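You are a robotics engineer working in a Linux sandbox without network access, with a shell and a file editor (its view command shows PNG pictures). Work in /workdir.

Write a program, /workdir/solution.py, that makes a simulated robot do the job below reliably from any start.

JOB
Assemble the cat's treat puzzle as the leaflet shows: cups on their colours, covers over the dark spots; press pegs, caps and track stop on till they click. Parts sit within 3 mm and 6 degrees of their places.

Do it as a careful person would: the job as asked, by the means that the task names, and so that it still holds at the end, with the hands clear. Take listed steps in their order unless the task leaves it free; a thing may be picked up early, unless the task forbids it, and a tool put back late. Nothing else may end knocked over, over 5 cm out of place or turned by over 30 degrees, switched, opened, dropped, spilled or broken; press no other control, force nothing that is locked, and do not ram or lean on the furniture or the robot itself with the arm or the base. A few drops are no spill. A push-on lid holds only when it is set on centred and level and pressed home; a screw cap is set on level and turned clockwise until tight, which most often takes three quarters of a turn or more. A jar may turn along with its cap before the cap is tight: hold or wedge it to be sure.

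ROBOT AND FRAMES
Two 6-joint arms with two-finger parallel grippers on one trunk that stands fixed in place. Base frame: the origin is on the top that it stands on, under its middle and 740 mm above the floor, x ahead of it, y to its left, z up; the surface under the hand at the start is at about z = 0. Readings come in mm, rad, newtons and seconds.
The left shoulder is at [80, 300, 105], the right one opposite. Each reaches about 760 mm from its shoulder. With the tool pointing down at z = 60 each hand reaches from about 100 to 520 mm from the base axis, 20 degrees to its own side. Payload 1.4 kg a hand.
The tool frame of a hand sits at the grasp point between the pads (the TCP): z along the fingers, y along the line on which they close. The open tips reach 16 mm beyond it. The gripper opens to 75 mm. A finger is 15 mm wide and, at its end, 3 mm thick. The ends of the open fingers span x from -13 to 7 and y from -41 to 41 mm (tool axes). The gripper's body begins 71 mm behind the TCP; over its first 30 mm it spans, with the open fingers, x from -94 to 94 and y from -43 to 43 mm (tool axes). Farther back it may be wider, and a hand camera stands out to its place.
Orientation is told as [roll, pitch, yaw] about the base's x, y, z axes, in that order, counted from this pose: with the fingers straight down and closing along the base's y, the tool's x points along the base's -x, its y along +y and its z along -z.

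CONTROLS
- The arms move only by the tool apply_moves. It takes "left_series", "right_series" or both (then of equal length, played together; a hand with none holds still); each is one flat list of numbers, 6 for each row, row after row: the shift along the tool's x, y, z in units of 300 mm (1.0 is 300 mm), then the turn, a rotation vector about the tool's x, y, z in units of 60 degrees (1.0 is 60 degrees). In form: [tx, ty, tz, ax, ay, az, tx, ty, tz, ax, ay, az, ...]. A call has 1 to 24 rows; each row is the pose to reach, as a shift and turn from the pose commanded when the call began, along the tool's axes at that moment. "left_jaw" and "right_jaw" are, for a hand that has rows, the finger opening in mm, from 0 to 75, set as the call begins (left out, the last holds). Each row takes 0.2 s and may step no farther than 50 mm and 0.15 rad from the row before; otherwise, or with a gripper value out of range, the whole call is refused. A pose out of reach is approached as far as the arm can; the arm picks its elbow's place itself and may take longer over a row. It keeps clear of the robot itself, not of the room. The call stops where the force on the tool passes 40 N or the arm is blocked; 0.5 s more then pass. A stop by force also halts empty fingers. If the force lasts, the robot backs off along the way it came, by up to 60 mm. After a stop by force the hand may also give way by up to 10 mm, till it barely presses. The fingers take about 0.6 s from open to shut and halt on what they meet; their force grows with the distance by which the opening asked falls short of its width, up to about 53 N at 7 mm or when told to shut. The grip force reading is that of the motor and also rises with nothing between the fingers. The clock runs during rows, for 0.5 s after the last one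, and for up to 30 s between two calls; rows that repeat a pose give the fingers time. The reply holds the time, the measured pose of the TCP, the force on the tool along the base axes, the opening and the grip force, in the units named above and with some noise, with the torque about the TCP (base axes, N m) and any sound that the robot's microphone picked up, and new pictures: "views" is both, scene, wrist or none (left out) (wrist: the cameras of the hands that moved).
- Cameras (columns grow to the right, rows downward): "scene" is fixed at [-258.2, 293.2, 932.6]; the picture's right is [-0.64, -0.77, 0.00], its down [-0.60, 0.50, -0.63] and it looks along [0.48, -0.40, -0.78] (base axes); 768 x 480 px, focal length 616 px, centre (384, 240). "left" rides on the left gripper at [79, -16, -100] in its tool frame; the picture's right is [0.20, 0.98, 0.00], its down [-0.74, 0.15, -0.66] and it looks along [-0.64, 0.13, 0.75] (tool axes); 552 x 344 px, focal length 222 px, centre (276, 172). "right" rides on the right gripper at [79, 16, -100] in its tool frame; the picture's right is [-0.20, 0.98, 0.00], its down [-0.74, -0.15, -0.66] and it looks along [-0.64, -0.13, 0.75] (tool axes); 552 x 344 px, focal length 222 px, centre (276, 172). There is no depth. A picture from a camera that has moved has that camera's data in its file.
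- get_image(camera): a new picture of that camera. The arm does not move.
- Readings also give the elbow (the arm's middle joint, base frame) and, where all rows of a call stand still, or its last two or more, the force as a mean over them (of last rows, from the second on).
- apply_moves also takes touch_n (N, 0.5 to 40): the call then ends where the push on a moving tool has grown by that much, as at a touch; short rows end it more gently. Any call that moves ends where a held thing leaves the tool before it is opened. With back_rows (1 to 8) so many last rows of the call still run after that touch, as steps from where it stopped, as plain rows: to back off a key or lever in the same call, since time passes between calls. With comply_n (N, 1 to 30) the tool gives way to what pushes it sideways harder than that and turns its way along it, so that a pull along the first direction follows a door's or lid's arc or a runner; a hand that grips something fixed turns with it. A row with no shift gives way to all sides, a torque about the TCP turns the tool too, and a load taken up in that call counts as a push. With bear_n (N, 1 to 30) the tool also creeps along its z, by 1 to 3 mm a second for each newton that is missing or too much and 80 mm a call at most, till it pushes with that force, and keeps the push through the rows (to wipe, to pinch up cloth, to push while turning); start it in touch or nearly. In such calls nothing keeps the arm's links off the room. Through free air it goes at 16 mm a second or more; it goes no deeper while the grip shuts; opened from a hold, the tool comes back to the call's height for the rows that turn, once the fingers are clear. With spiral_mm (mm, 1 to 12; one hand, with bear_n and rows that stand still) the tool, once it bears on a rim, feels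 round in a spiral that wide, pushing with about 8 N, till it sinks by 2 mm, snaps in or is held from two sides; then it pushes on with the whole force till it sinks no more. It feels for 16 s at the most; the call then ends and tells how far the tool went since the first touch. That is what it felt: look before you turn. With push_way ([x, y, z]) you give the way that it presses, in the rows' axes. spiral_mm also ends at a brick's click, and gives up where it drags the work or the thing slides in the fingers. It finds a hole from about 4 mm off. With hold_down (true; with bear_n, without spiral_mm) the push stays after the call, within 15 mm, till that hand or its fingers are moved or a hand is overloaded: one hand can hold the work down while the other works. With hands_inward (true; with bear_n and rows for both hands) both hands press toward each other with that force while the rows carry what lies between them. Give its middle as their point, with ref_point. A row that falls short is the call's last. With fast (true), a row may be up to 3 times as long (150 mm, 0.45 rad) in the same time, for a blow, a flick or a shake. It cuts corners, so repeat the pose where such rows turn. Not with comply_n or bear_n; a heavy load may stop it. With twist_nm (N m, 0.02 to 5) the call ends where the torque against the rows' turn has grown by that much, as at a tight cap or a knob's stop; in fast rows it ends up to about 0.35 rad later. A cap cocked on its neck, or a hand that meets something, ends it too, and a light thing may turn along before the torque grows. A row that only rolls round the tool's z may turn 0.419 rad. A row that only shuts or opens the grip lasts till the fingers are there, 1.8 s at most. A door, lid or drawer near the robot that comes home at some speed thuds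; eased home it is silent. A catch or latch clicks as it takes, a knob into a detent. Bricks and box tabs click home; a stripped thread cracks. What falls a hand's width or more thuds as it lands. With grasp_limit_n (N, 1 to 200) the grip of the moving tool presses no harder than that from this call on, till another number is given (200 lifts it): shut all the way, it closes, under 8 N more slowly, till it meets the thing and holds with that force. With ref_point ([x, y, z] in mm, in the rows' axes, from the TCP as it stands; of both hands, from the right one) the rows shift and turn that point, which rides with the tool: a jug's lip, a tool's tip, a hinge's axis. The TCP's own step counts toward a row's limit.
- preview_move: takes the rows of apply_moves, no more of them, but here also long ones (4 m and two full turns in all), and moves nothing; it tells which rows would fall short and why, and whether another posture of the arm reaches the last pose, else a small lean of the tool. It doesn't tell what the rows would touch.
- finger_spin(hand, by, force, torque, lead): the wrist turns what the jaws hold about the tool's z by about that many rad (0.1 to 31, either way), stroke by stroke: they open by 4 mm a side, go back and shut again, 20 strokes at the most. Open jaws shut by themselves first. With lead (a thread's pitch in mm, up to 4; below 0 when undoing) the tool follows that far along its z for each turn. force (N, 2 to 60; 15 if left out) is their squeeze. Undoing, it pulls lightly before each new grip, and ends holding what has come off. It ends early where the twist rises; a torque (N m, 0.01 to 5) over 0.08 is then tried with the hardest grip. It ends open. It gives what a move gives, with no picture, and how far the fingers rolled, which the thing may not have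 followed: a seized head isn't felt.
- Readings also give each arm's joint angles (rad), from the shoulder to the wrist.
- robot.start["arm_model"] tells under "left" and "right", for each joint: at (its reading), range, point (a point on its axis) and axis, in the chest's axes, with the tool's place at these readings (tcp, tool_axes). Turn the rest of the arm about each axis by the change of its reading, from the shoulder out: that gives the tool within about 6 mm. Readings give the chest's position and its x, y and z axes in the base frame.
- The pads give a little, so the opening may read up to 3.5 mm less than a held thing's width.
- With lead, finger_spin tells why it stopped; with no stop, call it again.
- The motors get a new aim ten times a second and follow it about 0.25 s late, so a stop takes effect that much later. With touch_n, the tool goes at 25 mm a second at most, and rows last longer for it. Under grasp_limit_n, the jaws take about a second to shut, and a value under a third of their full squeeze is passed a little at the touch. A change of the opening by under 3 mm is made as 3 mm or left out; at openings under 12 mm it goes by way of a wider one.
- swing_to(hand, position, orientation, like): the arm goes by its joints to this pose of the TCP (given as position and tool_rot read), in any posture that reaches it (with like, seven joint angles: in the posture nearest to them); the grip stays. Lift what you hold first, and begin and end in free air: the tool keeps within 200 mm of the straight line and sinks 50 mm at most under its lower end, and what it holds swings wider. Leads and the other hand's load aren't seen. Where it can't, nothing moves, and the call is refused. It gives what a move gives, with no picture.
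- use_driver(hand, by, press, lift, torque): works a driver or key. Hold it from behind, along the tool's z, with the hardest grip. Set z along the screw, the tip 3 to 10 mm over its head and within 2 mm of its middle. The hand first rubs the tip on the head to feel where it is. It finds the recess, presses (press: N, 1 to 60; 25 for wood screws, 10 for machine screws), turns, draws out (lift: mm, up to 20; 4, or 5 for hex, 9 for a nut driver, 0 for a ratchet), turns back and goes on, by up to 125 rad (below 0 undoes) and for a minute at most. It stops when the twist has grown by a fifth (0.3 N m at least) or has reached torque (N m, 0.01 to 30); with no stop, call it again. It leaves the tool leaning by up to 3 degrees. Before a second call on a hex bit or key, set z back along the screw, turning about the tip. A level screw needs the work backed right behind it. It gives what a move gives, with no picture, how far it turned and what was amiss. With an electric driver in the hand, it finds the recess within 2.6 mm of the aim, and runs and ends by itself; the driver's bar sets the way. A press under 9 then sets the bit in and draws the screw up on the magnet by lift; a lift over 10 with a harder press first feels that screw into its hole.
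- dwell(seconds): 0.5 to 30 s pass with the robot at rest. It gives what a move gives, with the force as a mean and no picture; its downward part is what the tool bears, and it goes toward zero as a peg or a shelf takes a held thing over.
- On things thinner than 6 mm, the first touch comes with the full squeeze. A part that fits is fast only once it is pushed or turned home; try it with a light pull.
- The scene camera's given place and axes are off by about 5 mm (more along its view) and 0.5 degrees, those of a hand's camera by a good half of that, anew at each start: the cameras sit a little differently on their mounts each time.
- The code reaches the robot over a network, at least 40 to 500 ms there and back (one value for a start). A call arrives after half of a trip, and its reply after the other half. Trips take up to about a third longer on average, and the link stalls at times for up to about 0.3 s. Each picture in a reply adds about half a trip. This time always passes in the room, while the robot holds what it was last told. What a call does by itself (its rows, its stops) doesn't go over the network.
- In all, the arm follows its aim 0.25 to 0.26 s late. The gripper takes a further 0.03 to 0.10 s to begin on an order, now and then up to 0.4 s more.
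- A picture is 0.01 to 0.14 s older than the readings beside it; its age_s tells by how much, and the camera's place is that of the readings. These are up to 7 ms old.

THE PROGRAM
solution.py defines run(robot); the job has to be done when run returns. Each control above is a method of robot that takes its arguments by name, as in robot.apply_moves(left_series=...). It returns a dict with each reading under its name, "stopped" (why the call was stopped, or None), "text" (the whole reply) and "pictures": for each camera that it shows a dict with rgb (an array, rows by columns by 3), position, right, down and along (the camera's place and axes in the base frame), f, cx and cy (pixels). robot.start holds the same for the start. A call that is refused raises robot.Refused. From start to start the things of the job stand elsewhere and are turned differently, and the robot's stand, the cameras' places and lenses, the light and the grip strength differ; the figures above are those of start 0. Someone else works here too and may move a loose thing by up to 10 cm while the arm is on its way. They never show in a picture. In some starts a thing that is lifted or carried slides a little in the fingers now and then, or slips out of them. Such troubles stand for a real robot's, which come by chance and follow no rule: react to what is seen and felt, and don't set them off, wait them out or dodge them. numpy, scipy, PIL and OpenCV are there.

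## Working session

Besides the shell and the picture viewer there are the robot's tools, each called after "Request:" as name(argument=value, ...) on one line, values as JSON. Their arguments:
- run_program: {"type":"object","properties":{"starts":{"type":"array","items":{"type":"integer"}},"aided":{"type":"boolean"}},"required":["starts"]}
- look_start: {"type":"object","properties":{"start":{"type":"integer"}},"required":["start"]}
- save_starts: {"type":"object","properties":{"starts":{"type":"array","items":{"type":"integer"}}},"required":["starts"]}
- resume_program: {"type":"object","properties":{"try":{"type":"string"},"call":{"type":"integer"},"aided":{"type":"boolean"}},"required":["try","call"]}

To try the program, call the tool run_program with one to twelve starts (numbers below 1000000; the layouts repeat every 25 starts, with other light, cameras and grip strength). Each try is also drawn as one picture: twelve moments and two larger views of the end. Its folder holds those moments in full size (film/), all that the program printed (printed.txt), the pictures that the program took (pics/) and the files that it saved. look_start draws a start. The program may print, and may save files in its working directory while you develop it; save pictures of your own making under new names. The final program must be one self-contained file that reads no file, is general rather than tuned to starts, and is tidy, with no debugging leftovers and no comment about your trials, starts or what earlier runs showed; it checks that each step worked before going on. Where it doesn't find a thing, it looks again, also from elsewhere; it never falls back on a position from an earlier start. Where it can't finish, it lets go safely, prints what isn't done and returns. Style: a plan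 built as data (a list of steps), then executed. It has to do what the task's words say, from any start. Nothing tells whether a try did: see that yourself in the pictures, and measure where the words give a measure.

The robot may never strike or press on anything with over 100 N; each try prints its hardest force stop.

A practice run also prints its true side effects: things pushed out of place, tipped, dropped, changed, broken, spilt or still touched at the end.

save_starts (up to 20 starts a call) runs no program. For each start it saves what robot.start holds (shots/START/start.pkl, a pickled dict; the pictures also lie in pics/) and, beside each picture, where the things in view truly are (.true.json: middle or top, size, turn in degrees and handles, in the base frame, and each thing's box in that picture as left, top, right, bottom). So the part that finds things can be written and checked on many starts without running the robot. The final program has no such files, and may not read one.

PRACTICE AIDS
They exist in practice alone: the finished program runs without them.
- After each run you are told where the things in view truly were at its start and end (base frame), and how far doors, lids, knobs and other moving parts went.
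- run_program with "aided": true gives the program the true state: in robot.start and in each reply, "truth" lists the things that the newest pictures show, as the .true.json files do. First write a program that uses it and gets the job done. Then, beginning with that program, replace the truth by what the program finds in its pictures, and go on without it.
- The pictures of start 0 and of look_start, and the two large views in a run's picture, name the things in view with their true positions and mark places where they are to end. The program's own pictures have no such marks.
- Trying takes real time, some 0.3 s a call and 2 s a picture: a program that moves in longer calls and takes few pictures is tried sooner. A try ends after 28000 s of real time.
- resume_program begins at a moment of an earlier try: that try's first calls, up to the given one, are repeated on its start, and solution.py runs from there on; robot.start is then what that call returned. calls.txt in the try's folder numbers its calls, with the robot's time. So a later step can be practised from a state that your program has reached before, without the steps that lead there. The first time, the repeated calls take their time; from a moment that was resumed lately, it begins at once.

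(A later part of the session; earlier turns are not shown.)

```bash
cd /workdir/src; cat kin.py see.py models.py
```

```text
import numpy as np
from scipy.spatial.transform import Rotation
from debug import *  #D

# ---------------------------------------------------------------- poses and arm kinematics
DOWN = np.diag([-1.0, 1.0, -1.0])
ARM_BASE = {"left": np.array([60.0, 300.0]), "right": np.array([60.0, -300.0])}
UPPER, FORE, FORE_BEND, WRIST = 264.0, 252.24, 0.2402, 74.0
TCP_FROM_WRIST = np.array([44.0, 0.0, 166.3])
JOINT_LOW = np.array([-2.58, -1.535, 0.035, -1.535, -1.535, -2.059])
JOINT_HIGH = np.array([2.58, 2.059, 3.054, 1.535, 1.535, 2.059])
deg = np.radians


def rot(axis, angle):
    """Rotation matrices about a coordinate axis (0, 1 or 2), for one angle or an array of them."""
    angle = np.asarray(angle, float)
    i, j = (axis + 1) % 3, (axis + 2) % 3
    m = np.zeros(angle.shape + (3, 3))
    m[..., axis, axis] = 1
    m[..., i, i] = m[..., j, j] = np.cos(angle)
    m[..., j, i] = np.sin(angle)
    m[..., i, j] = -m[..., j, i]
    return m


def pose(position=(0, 0, 0), rotation=np.eye(3)):
    position, rotation = np.asarray(position, float), np.asarray(rotation, float)
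    t = np.zeros(np.broadcast_shapes(position.shape[:-1], rotation.shape[:-2]) + (4, 4))
    t[..., :3, :3], t[..., :3, 3], t[..., 3, 3] = rotation, position, 1
    return t


def inv(t):
    return np.linalg.inv(t)


def carry(t, points):
    """Points given in the frame t, in the frame that t is given in."""
    return np.asarray(points, float) @ np.swapaxes(t[..., :3, :3], -1, -2) + (t[..., None, :3, 3] if t.ndim > 2 else t[:3, 3])


def twist(v):
    """The pose for a shift v[:3] and a rotation vector v[3:]."""
    return pose(v[..., :3], Rotation.from_rotvec(v[..., 3:]).as_matrix())


def untwist(t):
    return np.r_[t[:3, 3], Rotation.from_matrix(t[:3, :3]).as_rotvec()]


def shifted(t, shift):
    t = t.copy()
    t[..., :3, 3] += shift
    return t


def unit(v):
    return v / np.maximum(np.linalg.norm(v, axis=-1, keepdims=True), 1e-12)


def wrap(angle):
    return (angle + np.pi) % (2 * np.pi) - np.pi


def tool_axes(yaw, lean=0.0):
    """Fingers down, turned by yaw; a positive lean raises the camera's side."""
    return rot(2, yaw) @ rot(1, lean) @ DOWN


def arm_frames(hand, q):
    """Shoulder, elbow and wrist pitch points, and the tool pose, for joint angles q (..., 6)."""
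    q = np.asarray(q, float)
    pitch = q[..., 1] + q[..., 2] + q[..., 3]
    out = np.stack([np.cos(q[..., 0]), np.sin(q[..., 0]), 0 * pitch], -1)
    up = np.array([0.0, 0.0, 1.0])

    def link(length, angle):
        return length * (np.sin(angle)[..., None] * out + np.cos(angle)[..., None] * up)

    shoulder = np.r_[ARM_BASE[hand], 105.0] + 20 * out
    elbow = shoulder + link(UPPER, q[..., 1])
    knuckle = elbow + link(FORE, q[..., 1] + q[..., 2] - FORE_BEND)
    axes = rot(2, q[..., 0]) @ rot(1, pitch - np.pi) @ rot(0, q[..., 4]) @ DOWN @ rot(2, q[..., 5])
    return shoulder, elbow, knuckle, pose(knuckle + link(WRIST, pitch) + axes @ TCP_FROM_WRIST, axes)


def forward(hand, q):
    return arm_frames(hand, q)[3]


def joints_for(hand, t):
    """Joint angles for tool poses t (..., 4, 4); NaN where the arm is too short."""
    axes = t[..., :3, :3]
    centre = t[..., :3, 3] - axes @ TCP_FROM_WRIST
    d = centre[..., :2] - ARM_BASE[hand]
    turn = np.arctan2(d[..., 1], d[..., 0])
    local = rot(2, -turn) @ axes
    pitch = np.arctan2(local[..., 0, 2], local[..., 2, 2]) % (2 * np.pi)
    side = np.arcsin(np.clip(local[..., 1, 2], -1, 1))
    rest = DOWN @ rot(0, -side) @ rot(1, np.pi - pitch) @ local
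    roll = np.arctan2(rest[..., 1, 0], rest[..., 0, 0])
    r = np.hypot(d[..., 0], d[..., 1]) - 20 - WRIST * np.sin(pitch)
    z = centre[..., 2] - 105 - WRIST * np.cos(pitch)
    c = (r * r + z * z - UPPER ** 2 - FORE ** 2) / (2 * UPPER * FORE)
    bend = np.arccos(np.where(np.abs(c) < 1, c, np.nan))
    lean = np.arctan2(r, z) - np.arctan2(FORE * np.sin(bend), UPPER + FORE * np.cos(bend))
    elbow = bend + FORE_BEND
    return np.stack([turn, lean, elbow, pitch - lean - elbow, side, roll], -1)


def joint_margin(q):
    """How far (rad) the nearest joint is from its end; negative when out of reach."""
    room = np.minimum(q - JOINT_LOW, JOINT_HIGH - q)
    room[..., 2] = np.minimum(room[..., 2], q[..., 2] - FORE_BEND - 0.3)
    return np.nan_to_num(room.min(-1), nan=-1.0)
import cv2
from kin import *

# ---------------------------------------------------------------- pictures and outline fitting
HUES = {  # hue, half width of the hue band, least saturation
    "red": (0, 10, 0.42), "orange": (21, 8, 0.56), "yellow": (46, 12, 0.55), "green": (128, 26, 0.33),
    "teal": (177, 18, 0.36), "blue": (222, 14, 0.46), "purple": (267, 22, 0.33), "wood": (33, 12, 0.24)}


def ramp(x, low, high):
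    return np.clip((x - low) / (high - low), 0, 1)


def hsv_of(rgb):
    return cv2.cvtColor(np.ascontiguousarray(rgb, np.float32).reshape(-1, 1, 3), cv2.COLOR_RGB2HSV).reshape(rgb.shape)


def likeness(hsv, colour):
    """From 0 to 1: how much these pixels look like the named colour."""
    hue, sat, val = np.moveaxis(hsv, -1, 0)
    if colour == "white":
        return ramp(sat, 0.34, 0.2) * ramp(val, 0.2, 0.35)
    if colour == "black":
        return ramp(val, 0.36, 0.22) * ramp(sat * val, 0.11, 0.06)
    if colour == "brown":
        return ramp(val, 0.72, 0.55) * ramp(np.abs((hue - 22 + 180) % 360 - 180), 35, 20) * ramp(sat, 0.1, 0.2)
    centre, width, least = HUES[colour]
    off = np.abs((hue - centre + 180) % 360 - 180)
    return ramp(off, width + 4, width - 1) * ramp(sat, least - 0.07, least + 0.05) * ramp(val, 0.03, 0.07)


class Picture:
    """One picture with its lens data; `place` is the camera's pose in the base frame as it is read."""

    def __init__(self, shot):
        self.rgb = shot["rgb"].astype(np.float32) / 255
        self.soft = cv2.GaussianBlur(self.rgb, (0, 0), 0.6)
        self.hsv = hsv_of(self.soft)
        self.f, self.centre = shot["f"], np.array([shot["cx"], shot["cy"]]) - 0.5
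        axes = Rotation.from_matrix(np.c_[shot["right"], shot["down"], shot["along"]]).as_matrix()
        self.place = pose(shot["position"], axes)
        self.height, self.width = self.rgb.shape[:2]
        self.hidden = np.zeros((self.height, self.width), np.uint8)

    def project(self, points):
        return points[..., :2] / np.maximum(points[..., 2:], 8.0) * self.f + self.centre

    def rays(self, pixels):
        pixels = np.asarray(pixels, float)
        return np.concatenate([(pixels - self.centre) / self.f, np.ones(pixels.shape[:-1] + (1,))], -1)

    def inside(self, pixels, margin=0):
        return ((pixels >= margin) & (pixels <= np.array([self.width, self.height]) - 1 - margin)).all(-1)

    def at(self, image, pixels):
        p = np.round(pixels).astype(int)
        return image[np.clip(p[..., 1], 0, self.height - 1), np.clip(p[..., 0], 0, self.width - 1)]

    def sample(self, pixels):
        p = pixels.astype(np.float32)
        return cv2.remap(self.soft, p[..., 0], p[..., 1], cv2.INTER_LINEAR, borderMode=cv2.BORDER_REPLICATE)

    def hull(self, points):
        """Indices and pixels of the outline of a convex body given in the camera's frame."""
        pixels = self.project(points)
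        order = cv2.convexHull(pixels.astype(np.float32), returnPoints=False)[:, 0]
        return order, pixels[order]

    def cover(self, bodies):
        """How many of these convex bodies (camera frame) cover each pixel."""
        count = np.zeros((self.height, self.width), np.uint8)
        for points in bodies:
            if points[:, 2].max() > 8:
                corners = self.hull(points)[1]
                low = np.maximum(corners.min(0), 0).astype(int)
                high = np.minimum(corners.max(0) + 2, (self.width, self.height)).astype(int)
                if (high > low).all():
                    patch = np.zeros((high - low)[::-1], np.uint8)
                    cv2.fillConvexPoly(patch, np.round((corners - low) * 8).astype(np.int32), 1, shift=3)
                    count[low[1]:high[1], low[0]:high[0]] += patch
        return count


class Shape:
    """A convex body or a flat mark, with its colour and the colour that surrounds it where these are known."""

    def __init__(self, points, colour, around=None, solid=True, weight=1.0):
        self.points, self.colour, self.around = np.asarray(points, float), colour, around
        self.solid, self.weight = solid, weight


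def lathe(profile, centre=(0, 0), sides=28):
    """Corners of a round body from (radius, z) pairs."""
    a = np.arange(sides) * 2 * np.pi / sides
    grow = 2 / (1 + np.cos(np.pi / sides))
    return np.array([(centre[0] + grow * r * np.cos(t), centre[1] + grow * r * np.sin(t), z) for r, z in profile for t in a])


def block(xs, ys, zs):
    return np.array([(x, y, z) for x in xs for y in ys for z in zs], float)


def outline(picture, shapes, t, hidden, spacing=2.5):
    """Visible outline samples of the shapes at the pose t: points in their frame, image normals, shape numbers."""
    bodies = [carry(t, s.points) for s in shapes]
    count = picture.cover([b for b, s in zip(bodies, shapes) if s.solid])
    points, normals, owners = [np.zeros((0, 3))], [np.zeros((0, 2))], [np.zeros(0, int)]
    for n, (shape, body) in enumerate(zip(shapes, bodies)):
        if shape.weight == 0 or body[:, 2].min() < 10:
            continue
        order, corners = picture.hull(body)
        if len(order) < 3 or (corners.max(0) < 0).any() or (corners.min(0) > (picture.width, picture.height)).any():
            continue
        step = np.roll(corners, -1, 0) - corners
        length = np.maximum(np.linalg.norm(step, axis=1), 1e-6)
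        ends = np.cumsum(length)
        along = np.linspace(0, ends[-1], int(np.clip(ends[-1] / spacing, 8, 260)), endpoint=False)
        k = np.searchsorted(ends, along, side="right")
        a, b = order[k], order[(k + 1) % len(order)]
        part = 1 - (ends[k] - along) / length[k]
        part = part * body[a, 2] / np.maximum(part * body[a, 2] + (1 - part) * body[b, 2], 1e-6)
        p = shape.points[a] + part[:, None] * (shape.points[b] - shape.points[a])
        normal = np.c_[step[k, 1], -step[k, 0]] / length[k, None]
        pixels = picture.project(carry(t, p))
        keep = picture.inside(pixels, 3) & (picture.at(hidden, pixels) == 0)
        keep &= picture.at(count, pixels + 2.2 * normal) == 0
        if not shape.solid:
            keep &= picture.at(count, pixels - 2.0 * normal) == 0
        points.append(p[keep])
        normals.append(normal[keep])
        owners.append(np.full(keep.sum(), n))
    return np.concatenate(points), np.concatenate(normals), np.concatenate(owners)


def edge_scores(picture, shapes, pixels, normals, owners, reach):
    """For steps of half a pixel along each normal: how well an edge of the expected colours fits there."""
    steps = np.arange(-2 * reach - 4, 2 * reach + 5) / 2
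    rgb = picture.sample(pixels[:, None] + steps[:, None] * normals[:, None])
    hsv = hsv_of(rgb)
    slope = np.linalg.norm(rgb[:, 5:-3] - rgb[:, 3:-5], axis=-1) / (0.25 + (hsv[:, :-8, 2] + hsv[:, 8:, 2]) / 2)
    fits = np.zeros(slope.shape, np.float32)
    kinds = [(s.colour, s.around) for s in shapes]
    for colour, around in set(kinds):
        rows = np.array([k == (colour, around) for k in kinds])[owners]
        inner, outer = hsv[rows, :-8], hsv[rows, 8:]
        like = likeness(hsv[rows], colour) if colour else None
        if colour is None:
            fit = 0.4
        elif colour in ("brown", "black"):
            fit = like[:, :-8] * ramp(inner[..., 2] / (outer[..., 2] + 1e-3), 0.85, 0.68)
        elif colour == "white" and around is None:
            lighter = np.maximum(ramp(inner[..., 2] - outer[..., 2], 0.0, 0.06), ramp(outer[..., 1] - inner[..., 1], 0.1, 0.2))
            fit = like[:, :-8] * np.maximum(lighter, 0.3)
        else:
            fit = np.maximum(like[:, :-8] * (1 - 0.9 * like[:, 8:]), 0.3 * (reach <= 2 and around is None))
        fits[rows] = fit * (likeness(outer, around) if around else 1)
    return steps[4:-4], slope, fits


def find_edges(picture, shapes, pixels, normals, owners, reach):
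    """The offset along each normal to its best edge, and how good that edge is."""
    steps, slope, fits = edge_scores(picture, shapes, pixels, normals, owners, reach)
    peak = np.zeros(slope.shape, bool)
    peak[:, 1:-1] = (slope[:, 1:-1] >= slope[:, :-2]) & (slope[:, 1:-1] > slope[:, 2:])
    quality = np.sqrt(ramp(slope, 0.015, 0.25)) * fits * peak
    best = np.clip((quality * (1 - 0.45 * (steps / reach) ** 2)).argmax(1), 1, len(steps) - 2)
    rows = np.arange(len(best))
    before, here, after = slope[rows, best - 1], slope[rows, best], slope[rows, best + 1]
    fine = np.clip(0.5 * (before - after) / np.minimum(before - 2 * here + after, -1e-6), -0.5, 0.5)
    return steps[best] + fine / 2, quality[rows, best]


class Fit:
    """A fitted pose in the camera's frame, its covariance (own frame), and how much of the outline bears it out."""

    def __init__(self, t, cov, agree, seen):
        self.t, self.cov, self.agree, self.seen = t, cov, agree, seen
        self.share = agree / max(seen, 1)


def fit_outline(picture, shapes, guess, spread, reaches=(6, 4, 2.5, 2), start=None, hidden=None, noise=1.2):
    """Move the shapes onto their edges; `spread` is the guess's covariance. Blur may widen all outlines alike."""
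    hidden = picture.hidden if hidden is None else hidden
    prior = np.diag([0.4 ** -2] * 7)
    prior[:6, :6] = np.linalg.inv(spread)
    t, wider = (guess if start is None else start), 0.0
    weights = np.array([s.weight for s in shapes])
    for reach in reaches:
        points, normals, owners = outline(picture, shapes, t, hidden)
        seen = len(points)
        if seen < 6:
            return Fit(t, spread, 0, seen)
        pixels = picture.project(carry(t, points))
        offsets, quality = find_edges(picture, shapes, pixels, normals, owners, reach)
        edges = pixels + offsets[:, None] * normals
        for width in (reach, reach / 2, max(reach / 4, 0.5)):
            seen_at = carry(t, points)
            miss = ((edges - picture.project(seen_at)) * normals).sum(1) - wider
            pull = np.c_[normals, -(normals * seen_at[:, :2]).sum(1) / seen_at[:, 2]] * (picture.f / seen_at[:, 2:]) @ t[:3, :3]
            jacobian = np.c_[pull, np.cross(points, pull), np.ones(seen)]
            w = weights[owners] * ramp(quality, 0.05, 0.6) / (1 + (miss / width) ** 2) ** 2 / noise ** 2
            info = prior + jacobian.T @ (w[:, None] * jacobian)
            step = np.linalg.solve(info, jacobian.T @ (w * miss) - prior @ np.r_[untwist(inv(guess) @ t), wider])
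            t, wider = t @ twist(step[:6]), wider + step[6]
        agree = int(((np.abs(miss) < 1.1) & (quality > 0.15)).sum())
    fit_outline.wider = wider  #D
    return Fit(t, np.linalg.inv(info)[:6, :6], agree, seen)


def slide_onto_edges(picture, shapes, t, reach, hidden=None, turns=(0.0,)):
    """Shift and turn the shapes across the picture, by up to `reach` pixels, to where their outline fits best."""
    points, normals, owners = outline(picture, shapes, t, picture.hidden if hidden is None else hidden, 3.5)
    if len(points) < 6:
        return t
    seen_at = carry(t, points)
    pixels = picture.project(seen_at)
    _, slope, fits = edge_scores(picture, shapes, pixels, normals, owners, reach)
    quality = cv2.GaussianBlur((np.sqrt(ramp(slope, 0.015, 0.25)) * fits).astype(np.float32), (11, 1), 1 + reach / 10)
    line = np.linspace(-reach, reach, 2 * min(int(reach), 14) + 1)
    shifts = np.stack(np.meshgrid(line, line), -1).reshape(-1, 2)
    shifts = shifts[np.hypot(*shifts.T) <= reach]
    middle = seen_at.mean(0)
    options = []
    for turn in turns:
        turned = pose(middle) @ twist(np.r_[0, 0, 0, turn * unit(middle)]) @ pose(-middle)
        flow = picture.project(carry(turned, seen_at)) - pixels
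        index = np.clip(np.round(2 * (shifts @ normals.T + (flow * normals).sum(1) + reach)).astype(int), 0, 4 * reach)
        total = quality[np.arange(len(points)), index].sum(1)
        options.append((total.max(), shifts[total.argmax()], turned))
    _, shift, turned = max(options, key=lambda o: o[0])
    return shifted(turned @ t, np.r_[shift * middle[2] / picture.f, 0])
from see import *

# ---------------------------------------------------------------- the puzzle and the gripper, in mm
BOARD_TOP = 30.0
WELLS = {"red": (-146, 64), "yellow": (-86, 64), "green": (-26, 64), "blue": (34, 64)}
POSTS = [(-150, 0), (-50, 0)]
TRACK = -64.0
TRACK_MOUTH = 18.1  # where a slider's middle is when it meets the rails
STOP_HOLE = (10.5, TRACK)
PINS = [(122, 32)] + [(122 + 42 * np.cos(a), 32 + 42 * np.sin(a)) for a in deg(30 + 60 * np.arange(6))]


def oval(centre, half):
    return lathe([(1, 0)], sides=20) * (*half, 1) + (*centre, 0)


def board_shapes():
    """The bare board. Its frame has z = 0 on the top face and x along the track toward the open end."""
    marks = [(lathe([(27.9, 0)], place, 48), colour) for colour, place in WELLS.items()]
    marks += [(lathe([(11.8, 0)], (u + 44, v)), "brown") for u, v in POSTS]
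    marks += [(lathe([(10.9, 0)], (u, TRACK)), "brown") for u in (-143, -83, -23)]
    marks += [(lathe([(11.1, 0)], STOP_HOLE), "brown"), (oval((145.2, -74.7), (9.2, 8.4)), "brown")]
    marks += [(oval(toe, (3.8, 5.0)), "brown") for toe in [(150.3, -56.9), (139.9, -56.9), (158.3, -65), (132, -65)]]
    white = [lathe(profile, post, 16) for post in POSTS for profile in ([(6.4, 0), (6.4, 7.7)], [(3.9, 7.7), (3.9, 15.5), (2.9, 16.5)])]
    white += [lathe([(3.9, 0), (3.9, 6.8), (2.9, 7.8)], pin, 16) for pin in PINS]
    white += [block((-166.2, -3.9), (TRACK + side * inner, TRACK + side * 28.2), heights)
              for side in (-1, 1) for inner, heights in ((13, (7.3, 10.3)), (22, (0, 7.3)))]
    white += [block((-178, -166.2), (TRACK - 28.2, TRACK + 28.2), (0, 9.4))]
    return ([Shape(points, colour, "wood", solid=False) for points, colour in marks] + [Shape(points, "white", "wood") for points in white]
            + [Shape(block((-180, 180), (-100, 100), (-BOARD_TOP, 0)), "wood", solid=False, weight=0.4)])


def part_shapes(kind, colour):
    """The convex pieces of a part; its origin is the middle of its underside (of a cover: under its hole)."""
    if kind == "cap":
        return [Shape(lathe([(11, 13.5), (8.4, 18)]), colour), Shape(lathe([(11, 0), (11, 13.5)]), None, solid=False, weight=0.5)]
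    if kind == "slider":
        flange = np.r_[block((-22, 22), (-17, 17), (0, 5.5)), block((-19, 19), (-20, 20), (0, 5.5))]
        bodies = [flange, block((-22, 22), (-11.5, 11.5), (5.5, 12)), lathe([(9, 12), (9, 31), (8, 32)])]
    elif kind == "cover":
        bodies = [lathe([(15, 0), (15, 8)]), block((0, 44), (-9, 9), (0, 7.4)), lathe([(17, 0), (17, 7.2)], (44, 0)),
                  lathe([(6.8, 7.2), (6.8, 25), (5.8, 26)], (44, 0))]
    else:
        bodies = [lathe({"cup": [(22, 0), (22, 44)], "stop": [(10, 0), (10, 42)], "peg": [(9, 0), (8.8, 9), (8.1, 30), (6.5, 37)]}[kind])]
    return [Shape(points, colour) for points in bodies]


FINGER = np.array([  # z, x on the camera's side, x on the far side, outer y, inner y on the camera's side, inner y on the far side
    (17.9, 3.6, -2.8, 2.3, 0, 0), (14.9, 5.2, -5.6, 2.8, 0, 0), (3.9, 5.6, -14.7, 4.8, 0, -0.2), (-8.1, 4.7, -25.8, 7.2, -0.8, 0.4),
    (-28.1, 4.9, -46.2, 14.8, 1.1, 2.2), (-53.1, 4.3, -79.9, 26.4, 4, 1.9), (-61.1, 3.9, -92, 26, 5, 2.3)])


def gripper_shapes(opening):
    """Both fingers and the gripper's body, in the tool's frame."""
    shapes = [Shape(block((8, -94), (-55, 55), (-62, -110)), "black", weight=0)]
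    for side in (-1, 1):
        rings = np.array([[(near, outer, z), (near, near_in, z), (far, 0.8 * outer, z), (far, far_in, z)]
                          for z, near, far, outer, near_in, far_in in FINGER])
        rings = (rings + (0, opening / 2, 0)) * (1, side, 1)
        shapes += [Shape(rings[a:b].reshape(-1, 3), "black") for a, b in ((0, 3), (2, 4), (3, 5), (4, 7))]
    return shapes
```

```bash
cd /workdir/src; cat arm.py find.py
```

```text
from models import *

# ---------------------------------------------------------------- where the hands really are, and moving them
HANDS = ("left", "right")
PLAY = np.array([3.3, 0.6, 0.3, 0.5, 0.6, 1.5]) / 1000  # half the backlash of each joint
STICTION = np.array([4.5, 9.0, 8.5, 6.0, 7.0, 7.5]) / 1000  # how far each joint trails its command
STIFFNESS = np.array([80.0, 80.0, 80.0, 40.0, 10.0, 10.0]) * 1000  # N mm per rad


def read_pose(reply, hand):
    return pose(reply[hand + "_position"], Rotation.from_euler("xyz", reply[hand + "_tool_rot"]).as_matrix() @ DOWN)


def gravity(hand, q):
    """The moment of the arm's weight about each joint, in rough units."""
    shoulder, elbow, knuckle, t = arm_frames(hand, np.asarray(q)[..., None, :] + np.r_[np.zeros((1, 6)), np.eye(6) * 1e-4])
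    heights = (0.75 * shoulder + 1.25 * elbow + knuckle)[..., 2] + t[..., 2, :] @ (0.4 * np.r_[-TCP_FROM_WRIST, 1] + (-32, 0, -80, 0.8))
    return (heights[..., :1] - heights[..., 1:]) * 100


def jacobian(hand, q, point):
    """How a point that rides with the tool shifts, and the tool turns, for each joint (base axes)."""
    t = forward(hand, q + np.r_[np.zeros((1, 6)), np.eye(6) * 1e-5])
    places = t[:, :3] @ np.r_[point, 1]
    return np.c_[places[1:] - places[0], Rotation.from_matrix(t[1:, :3, :3] @ t[0, :3, :3].T).as_rotvec()].T * 1e5


class Gauge:
    """A Kalman filter for what the readings leave out, learnt from pictures of the board and of the fingers.

    For each hand: joint offsets, sag, backlash, a remainder that fades as the arm moves, the camera's mount and the arm's footing.
    Last come the board's x, y and yaw."""

    LOCAL = 0.0014

    def __init__(self, start):
        self.mounts = {hand: inv(read_pose(start, hand)) @ Picture(start["pictures"][hand]).place for hand in HANDS}
        means = [np.r_[0, 2, -11, 0, 0, 0, 0, 0.55, 2.5, 7.5, -2.5, 0, PLAY * 1000, np.zeros(15), 4.5 * side, -12, 0] / 1000 for side in (1, -1)]
        spread = np.r_[0.015, 0.008, 0.014, [0.04] * 3, 1e-6, 0.0003, 0.0005, 0.003, 0.003, 1e-6, 0.0004 + PLAY / 5, [self.LOCAL] * 6,
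                       [3.0] * 3, [0.006] * 3, 20, 20, 10, 0.005, 0.004, 1e-6]
        self.x, self.cov = np.r_[means[0], means[1], 0, 0, 0], np.diag(np.r_[spread, spread, 10, 10, 0.04] ** 2)
        for hand, base in ARM_BASE.items():
            places = block((200, 300, 400), base[1] * np.array([0, 0.5, 1, 1.5]), (40,))
            q = joints_for(hand, pose(places, DOWN))

            def middle(x):
                tools = [self.tool(hand, read + self.error(hand, gravity(hand, read), 0, x), x) for read in q]
                return pose(np.mean(tools, 0)[..., :3, 3])

            self.learn_place(middle, np.eye(3), places.mean(0), 2.5)

    def terms(self, hand, x=None):
        x = self.x if x is None else x
        return [x[..., k:k + 6] for k in 36 * HANDS.index(hand) + 6 * np.arange(6)]

    def error(self, hand, load, slack, x=None):
        offset, sag, play, local, _, _ = self.terms(hand, x)
        return offset + sag * load - play * slack + local

    def mount(self, hand, x=None):
        return self.mounts[hand] @ twist(self.terms(hand, x)[4])

    def footing(self, hand, x=None):
        base = np.r_[ARM_BASE[hand], 0]
        return pose(base) @ twist(self.terms(hand, x)[5]) @ pose(-base)

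    def frames(self, hand, q):
        """The true shoulder, elbow and wrist points and the true tool pose at the true joint angles q."""
        footing, (*points, tool) = self.footing(hand), arm_frames(hand, q)
        return [carry(footing, p) for p in points] + [footing @ tool]

    def tool(self, hand, q, x=None):
        return self.footing(hand, x) @ forward(hand, q)

    def joints(self, hand, tool):
        return joints_for(hand, inv(self.footing(hand)) @ tool)

    def board(self, x=None):
        x = self.x if x is None else x
        return pose(x[..., -3:] * (1, 1, 0) + (0, 0, BOARD_TOP), rot(2, x[..., -1]))

    def set_board(self, x, y, yaw):
        self.x[-3:] = x, y, yaw
        self.cov[-3:], self.cov[:, -3:] = 0, 0
        self.cov[-3:, -3:] = np.diag([10.0, 10.0, 0.04]) ** 2

    def loosen_board(self, by):
        self.cov[-3:, -3:] += np.diag([by, by, by / 150]) ** 2

    def moved(self, hand, turned):
        """Let the local remainder fade after the joints have turned by that much."""
        keep = np.exp(-(turned + 0.3 * turned.max() + 0.004) / 0.5)
        k = 36 * HANDS.index(hand) + 18 + np.arange(6)
        self.x[k] *= keep
        self.cov[k] *= keep[:, None]
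        self.cov[:, k] *= keep
        self.cov[k, k] += self.LOCAL ** 2 * (1 - keep ** 2)

    def expect(self, model, x=None):
        """The pose that a model of the state gives, and its slope."""
        x = self.x if x is None else x
        t = model(x)
        near = inv(t) @ model(x + np.eye(len(x)) * 1e-5)
        return t, np.c_[near[:, :3, 3], Rotation.from_matrix(near[:, :3, :3]).as_rotvec()].T * 1e5

    def learn(self, model, guess, spread, fit):
        """Take in an outline fit that began at `guess` with the covariance `spread`."""
        told = np.linalg.inv(fit.cov) - np.linalg.inv(spread)
        pull = np.linalg.solve(spread, untwist(inv(guess) @ fit.t))
        prior, x = np.linalg.inv(self.cov), self.x
        for _ in range(3 if np.linalg.norm(fit.t[:3, 3] - guess[:3, 3]) > 2 else 1):
            t, slope = self.expect(model, x)
            info = prior + slope.T @ told @ slope
            x = x + np.linalg.solve(info, slope.T @ (pull - told @ untwist(inv(fit.t) @ t)) - prior @ (x - self.x))
        cov = np.linalg.inv(info)
        self.x, self.cov = x, (cov + cov.T) / 2

    def learn_place(self, model, axes, values, noise):
        """Take in where the point that the model gives lies along these axes."""
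        t, slope = self.expect(model)
        h = axes @ t[:3, :3] @ slope[:3]
        gain = self.cov @ h.T @ np.linalg.inv(h @ self.cov @ h.T + np.eye(len(h)) * noise ** 2)
        self.x, self.cov = self.x + gain @ (values - axes @ t[:3, 3]), self.cov - gain @ h @ self.cov


class Stance:
    """An arm's readings at one moment, and its true poses then, as the gauge's state x tells them."""

    def __init__(self, gauge, hand, read, slack):
        self.gauge, self.hand, self.read, self.slack, self.load = gauge, hand, read, slack, gravity(hand, read)

    def joints(self, x=None):
        return self.read + self.gauge.error(self.hand, self.load, self.slack, x)

    def tool(self, x=None):
        return self.gauge.tool(self.hand, self.joints(x), x)

    def camera(self, x=None):
        return self.tool(x) @ self.gauge.mount(self.hand, x)


class Arm:
    """One arm, moved along paths of true joint angles; makes up for sag, friction and backlash."""

    def __init__(self, robot, hand, gauge):
        self.robot, self.hand, self.gauge = robot, hand, gauge
        self.read = joints_for(hand, read_pose(robot.start, hand))
        self.slack = np.zeros(6)
        self.aim = self.read + self.droop(self.read)
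        self.lag = np.c_[np.zeros(6), STICTION]
        self.lag_cov = np.tile(np.diag([0.004, 0.002]) ** 2, (6, 1, 1))
        self.opening = self.jaw = robot.start[hand + "_opening"]
        self.reply, self.halted, self.synced = robot.start, False, False
        self.wrist_trail, self.clicks = np.array([0.004, 0.006]), 0

    def droop(self, q):
        return gravity(self.hand, q) * (0, 0, 0.0035, 0, -0.015, 0) + (0, 0, -0.02, 0, 0, 0)

    @property
    def q(self):
        return self.stance().joints()

    @property
    def tool(self):
        return self.stance().tool()

    def stance(self):
        return Stance(self.gauge, self.hand, self.read.copy(), self.slack.copy())

    def centred(self):
        """The commands that leave every joint where it is, furthest from slipping either way."""
        return self.read + self.droop(self.read) + self.lag[:, 0]

    def sync(self):
        """Rows count from the last commanded pose, which is unknown at first and after a stop: command one outright."""
        aim = self.centred()
        t = forward(self.hand, aim)
        try:
            reply = self.robot.swing_to(hand=self.hand, position=t[:3, 3].tolist(), like=self.reply[self.hand + "_joint angles"],
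                                        orientation=Rotation.from_matrix(t[:3, :3] @ DOWN).as_euler("xyz").tolist())
        except self.robot.Refused:
            return
        self.take(reply, [aim], False)
        self.synced = not reply["stopped"]

    def commands(self, path):
        """Joint commands that drag the joints along a path of true angles."""
        load = gravity(self.hand, path)
        centre, band = self.lag.T
        slack, at, trail = self.slack, self.q, self.aim - self.read - self.droop(self.read) - centre
        out = []
        for q, droop, weight in zip(path, self.droop(path), load):
            go = np.abs(q - at) > 0.0005
            slack, trail = np.where(go, np.sign(q - at), slack), np.where(go, np.sign(q - at) * band, trail)
            at = np.where(go, q, at)
            out.append(at - self.gauge.error(self.hand, weight, slack) + droop + centre + trail)
        return np.array(out)

    def send(self, aims, jaw=None, look=False, free=True, **options):
        """Play joint commands as rows, in as many calls as that takes; a stop ends it."""
        aims = self.within_limits(np.asarray(aims))
        self.jaw = self.jaw if jaw is None else float(np.clip(jaw, 0, 75))
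        for first in range(0, len(aims), 24):
            batch = aims[first:first + 24]
            rows = [untwist(t) / np.repeat([300, np.pi / 3], 3) for t in inv(forward(self.hand, self.aim)) @ forward(self.hand, batch)]
            asked = {self.hand + "_series": np.ravel(rows).tolist(), **options}
            if jaw is not None and first == 0:
                asked[self.hand + "_jaw"] = self.jaw
            if look and first + 24 >= len(aims):
                asked["views"] = "wrist"
            reply = self.robot.apply_moves(**asked)
            self.halted = bool(reply["stopped"]) or "out of reach" in reply["text"]
            self.take(reply, batch, free and not self.halted)
            if self.halted:
                self.aim, self.synced = self.centred(), False
                break

    def within_limits(self, aims):
        """The same commands with rows put in between where a step would be too long."""
        out = [self.aim]
        for aim in aims:
            step = untwist(inv(forward(self.hand, out[-1])) @ forward(self.hand, aim))
            count = int(max(np.linalg.norm(step[:3]) / 48, np.linalg.norm(step[3:]) / 0.144)) + 1
            out += list(np.linspace(out[-1], aim, count + 1)[1:])
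        return np.array(out[1:])

    def take(self, reply, aims, free):
        """Follow the backlash through the rows, and learn how the joints trail their commands."""
        read = joints_for(self.hand, read_pose(reply, self.hand))
        self.clicks += "snap" in reply["text"] or "click" in reply["text"]
        centre, band = self.lag.T
        at, heading, turned = self.read, np.zeros(6), np.zeros(6)
        pulled = aims - self.droop(aims) - centre if free else []
        for k, aim in enumerate(list(pulled) + [read]):
            now = np.clip(at, aim - band, aim + band) if k < len(pulled) else read
            if k < len(pulled):
                heading = np.where(np.abs(now - at) > 0.0003, np.sign(now - at), heading)
            if k != len(pulled) - 1:
                self.slack = np.clip(self.slack + (now - at) / PLAY, -1, 1)
                turned, at = turned + np.abs(now - at), now
        self.gauge.moved(self.hand, turned)
        self.lag_cov[:, 0, 0] += 0.0003 ** 2 + np.minimum(turned.max(), 0.5) * 0.002 ** 2
        trail = aims[-1] - read - self.droop(read)
        for j in np.flatnonzero(heading * self.synced):
            h = np.array([1, heading[j]])
            gain = self.lag_cov[j] @ h / (h @ self.lag_cov[j] @ h + (STICTION[j] / 3) ** 2)
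            self.lag[j] += gain * np.clip(trail[j] - h @ self.lag[j], -0.02, 0.02)
            self.lag_cov[j] -= np.outer(gain, h @ self.lag_cov[j]) - np.diag([0, 0.0002 ** 2])
        self.lag[:, 1] = np.clip(self.lag[:, 1], STICTION / 3, STICTION * 2)
        self.aim, self.read, self.reply, self.opening = aims[-1], read, reply, reply[self.hand + "_opening"]

    def paced(self, path, speed):
        """Rows along a dense path: `speed` mm a row at the most, easing in and out."""
        path = np.r_[[self.q], path]
        t = forward(self.hand, path)
        turns = Rotation.from_matrix(np.swapaxes(t[:-1, :3, :3], 1, 2) @ t[1:, :3, :3]).magnitude()
        steps = np.maximum(np.linalg.norm(np.diff(t[:, :3, 3], axis=0), axis=1), np.maximum(turns, np.abs(np.diff(path, axis=0)).max(1) * 0.6) * 320)
        along = np.r_[0, np.cumsum(steps + 1e-9)]
        count = int(along[-1] / speed + 1.6)
        pace = np.minimum(np.minimum(np.arange(count) + 1, 2 * (count - np.arange(count)) - 1), 3.0 if count > 2 else 1.5)
        pace[-1] = min(pace[-1], 1)
        marks = np.cumsum(pace) / pace.sum() * along[-1]
        return np.stack([np.interp(marks, along, column) for column in path.T], -1)

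    def follow(self, path, speed=42, rest=0, **options):
        aims = self.commands(self.paced(path, speed))
        self.send(np.r_[aims, np.tile(aims[-1], (rest, 1))], **options)

    def line(self, target, start=None):
        """True joint angles along the straight way to a tool pose."""
        start = self.tool if start is None else start
        turn = Rotation.from_matrix(start[:3, :3].T @ target[:3, :3]).as_rotvec()
        share = np.linspace(0, 1, int(np.linalg.norm(target[:3, 3] - start[:3, 3]) / 8 + np.linalg.norm(turn) * 20) + 2)[1:, None]
        return self.gauge.joints(self.hand, pose(start[:3, 3] + share * (target - start)[:3, 3], start[:3, :3] @ Rotation.from_rotvec(share * turn).as_matrix()))

    def stay(self, rows=1, **options):
        self.send(np.tile(self.centred(), (rows, 1)), free=False, **options)

    def miss(self, target, point):
        """How far a point that rides with the tool is from its place at the target pose, and the turn that is missing."""
        now = self.tool
        return np.r_[carry(target, point) - carry(now, point), Rotation.from_matrix(target[:3, :3] @ now[:3, :3].T).as_rotvec()]

    def nudge(self, target, point, rows=2, **options):
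        """One short move that takes the point to its place at the target pose; the wrist rests if it can."""
        q, miss = self.q, self.miss(target, point)
        slope = jacobian(self.hand, q, point)
        step = np.linalg.solve(slope, miss)
        step[3:] *= np.abs(step[3:]) > 0.007
        step[:3] = np.linalg.solve(slope[:3, :3], miss[:3] - slope[:3, 3:] @ step[3:])
        self.send(self.commands(q + step * np.minimum(np.arange(1, rows + 1) / max(rows - 1, 1), 1)[:, None]), **options)

    def settle(self, target, point, within=0.4, tries=4, **options):
        """Nudge the point until it is there; gives the distance that is left."""
        for _ in range(tries):
            miss = self.miss(target, point)
            if np.linalg.norm(miss[:3]) < within and np.linalg.norm(miss[3:]) < 0.015:
                break
            self.nudge(target, point, **options)
            if self.halted:
                break
        return np.linalg.norm(self.miss(target, point)[:3])

    def trim(self, point, place, within=0.4, tries=5):
        """With two wrist joints alone, shift a point of the tool till a dip of the shoulder would take it through `place`."""
        for _ in range(tries):
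            slope, miss = jacobian(self.hand, self.q, point)[:3], place - carry(self.tool, point)
            step = np.linalg.solve(slope[:, [3, 4, 1]], miss)[:2]
            off = np.abs(step) * np.linalg.norm(slope[:, 3:5], axis=0) > within
            if not off.any():
                break
            back, on = self.centred(), self.centred()
            back[3:5] += off * (step - 0.011 - self.lag[3:5, 1])
            on[3:5] += off * (step + self.wrist_trail)
            wanted = self.read[3:5] + step
            self.send([back, back, on], free=False)
            self.wrist_trail += 0.3 * off * np.clip(wanted - self.read[3:5], -0.006, 0.006)

    def dip(self, point, by, **options):
        """Lower a point of the tool with the shoulder alone; a negative amount raises it."""
        turn = np.eye(6)[1] * -by / jacobian(self.hand, self.q, point)[2, 1]
        self.send(self.centred() + np.sign(turn) * self.lag[:, 1] + turn * np.array([[0.25], [0.65], [1]]), free=False, **options)
from arm import *

# ---------------------------------------------------------------- finding the board and the leaflet
BOARD = board_shapes()


def plan_view(picture, camera, xs, ys, height):
    """What the picture shows of a level plane, on a grid: colours, and whether each point is in sight."""
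    seen_at = carry(inv(camera), np.stack(np.meshgrid(xs, ys, [height], indexing="ij"), -1)[:, :, 0].reshape(-1, 3))
    pixels = picture.project(seen_at).reshape(len(xs), len(ys), 2)
    return picture.sample(pixels), picture.inside(pixels) & (seen_at[:, 2] > 8).reshape(pixels.shape[:2]) & (picture.at(picture.hidden, pixels) == 0)


def match_board(picture, camera, yaws):
    """Score, x, y and yaw of the best match of the board's colours, seen from above."""
    cell = 4.0
    xs, ys = np.arange(-150, 800, cell), np.arange(-750, 750, cell)
    rgb, seen = plan_view(picture, camera, xs, ys, BOARD_TOP)
    hsv = hsv_of(rgb)
    maps = {colour: (likeness(hsv, colour) * seen).astype(np.float32) for colour in (*WELLS, "wood", "white")}
    grid = np.stack(np.meshgrid(*[np.arange(-56, 57) * cell] * 2, indexing="ij"), -1)
    best = (-1.0, 0.0, 0.0, 0.0)
    for yaw in yaws:
        u, v = np.moveaxis(grid @ rot(2, yaw)[:2, :2], -1, 0)
        outside = np.maximum(np.abs(u) - 180, np.abs(v) - 100)
        rails = (np.abs(np.abs(v - TRACK) - 21) < 8) & (np.abs(u + 88) < 88)
        stamps = {colour: np.abs(np.hypot(u - at[0], v - at[1]) - 22) < 7 for colour, at in WELLS.items()}
        wood = (outside < 0) & ~rails & ~sum(np.hypot(u - at[0], v - at[1]) < 28 for at in WELLS.values()).astype(bool)
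        rim = (outside > 6) & (outside < 22)
        stamps = {colour: stamp / stamp.sum() for colour, stamp in stamps.items()}
        stamps["white"], stamps["wood"] = rails / rails.sum() - 0.7 * wood / wood.sum(), 3 * wood / wood.sum() - 1.5 * rim / rim.sum()
        score = sum(cv2.matchTemplate(maps[colour], stamp.astype(np.float32), cv2.TM_CCORR) for colour, stamp in stamps.items()) / 8
        i, j = np.unravel_index(score.argmax(), score.shape)
        best = max(best, (float(score[i, j]), xs[i + 56], ys[j + 56], yaw))
    return best


LEAFLET = np.array([[int(c) for c in row] for row in """
    0111122212122222121111122223 0121012222122222231111121222 1000012200012421111232111242 0000000100111111232122343222
    0154200001354312455434555542 1667763113454434444444445554 0025763124444413445432346554 1000110111234411123431113454
    2110014300112321111332111242 1232101111001111111111011122 2455532125410001110123244111 2445443344443200343224465211
    2344443102343113334444344311 1113444100011002334344333101 2243244100420000024555433000 1022000004876310016888777640
    1046610156667775115778777740 1344431135676777515777777740 1134442000136775114666777750 1111221101011341114444666620
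    """.split()], float)  # how dark the print is, in squares of 15 mm


def match_leaflet(views, board_y):
    """The pose of the middle of the leaflet's lower edge, from (picture, camera) pairs, and how well the print matches there."""
    up, across = np.meshgrid(292.5 - 15 * np.arange(20), 202.5 - 15 * np.arange(28), indexing="ij")
    sheet = np.stack([up * np.cos(deg(62)), across, up * np.sin(deg(62))], -1).reshape(-1, 3)
    best = np.array([540.0, board_y, 0.0])
    for steps, counts, blur in (((14, 14, 0.09), (6, 16, 4), 9), ((5, 5, 0.03), (4, 4, 4), 5), ((2, 2, 0.01), (3, 3, 3), 5)):
        tries = best + block(*[np.arange(-n, n + 1) * step for step, n in zip(steps, counts)])
        points = carry(pose(tries * (1, 1, 0), rot(2, tries[:, 2])), sheet).astype(np.float32)
        score, weight = np.zeros(len(tries)), 0.0
        for picture, camera in views:
            sigma = blur * picture.f / np.linalg.norm(camera[:3, 3] - (best[0] + 70, best[1], 130))
            dark = cv2.GaussianBlur(1 - picture.rgb[..., 2], (0, 0), sigma)
            pixels = picture.project(carry(inv(camera), points))
            seen = picture.inside(pixels) & (picture.at(picture.hidden, pixels) == 0)
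            count = seen.sum(1, keepdims=True) + 1e-6
            a, b = [(v - (v * seen).sum(1, keepdims=True) / count) * seen for v in (picture.at(dark, pixels), LEAFLET.ravel())]
            score += (a * b).sum(1) / np.sqrt((a * a).sum(1) * (b * b).sum(1) + 1e-6) * count[:, 0]
            weight += count[:, 0]
        best = tries[(score / np.sqrt(weight + 200)).argmax()]
    return pose(best * (1, 1, 0), rot(2, best[2])), (score / (weight + 100)).max()
```

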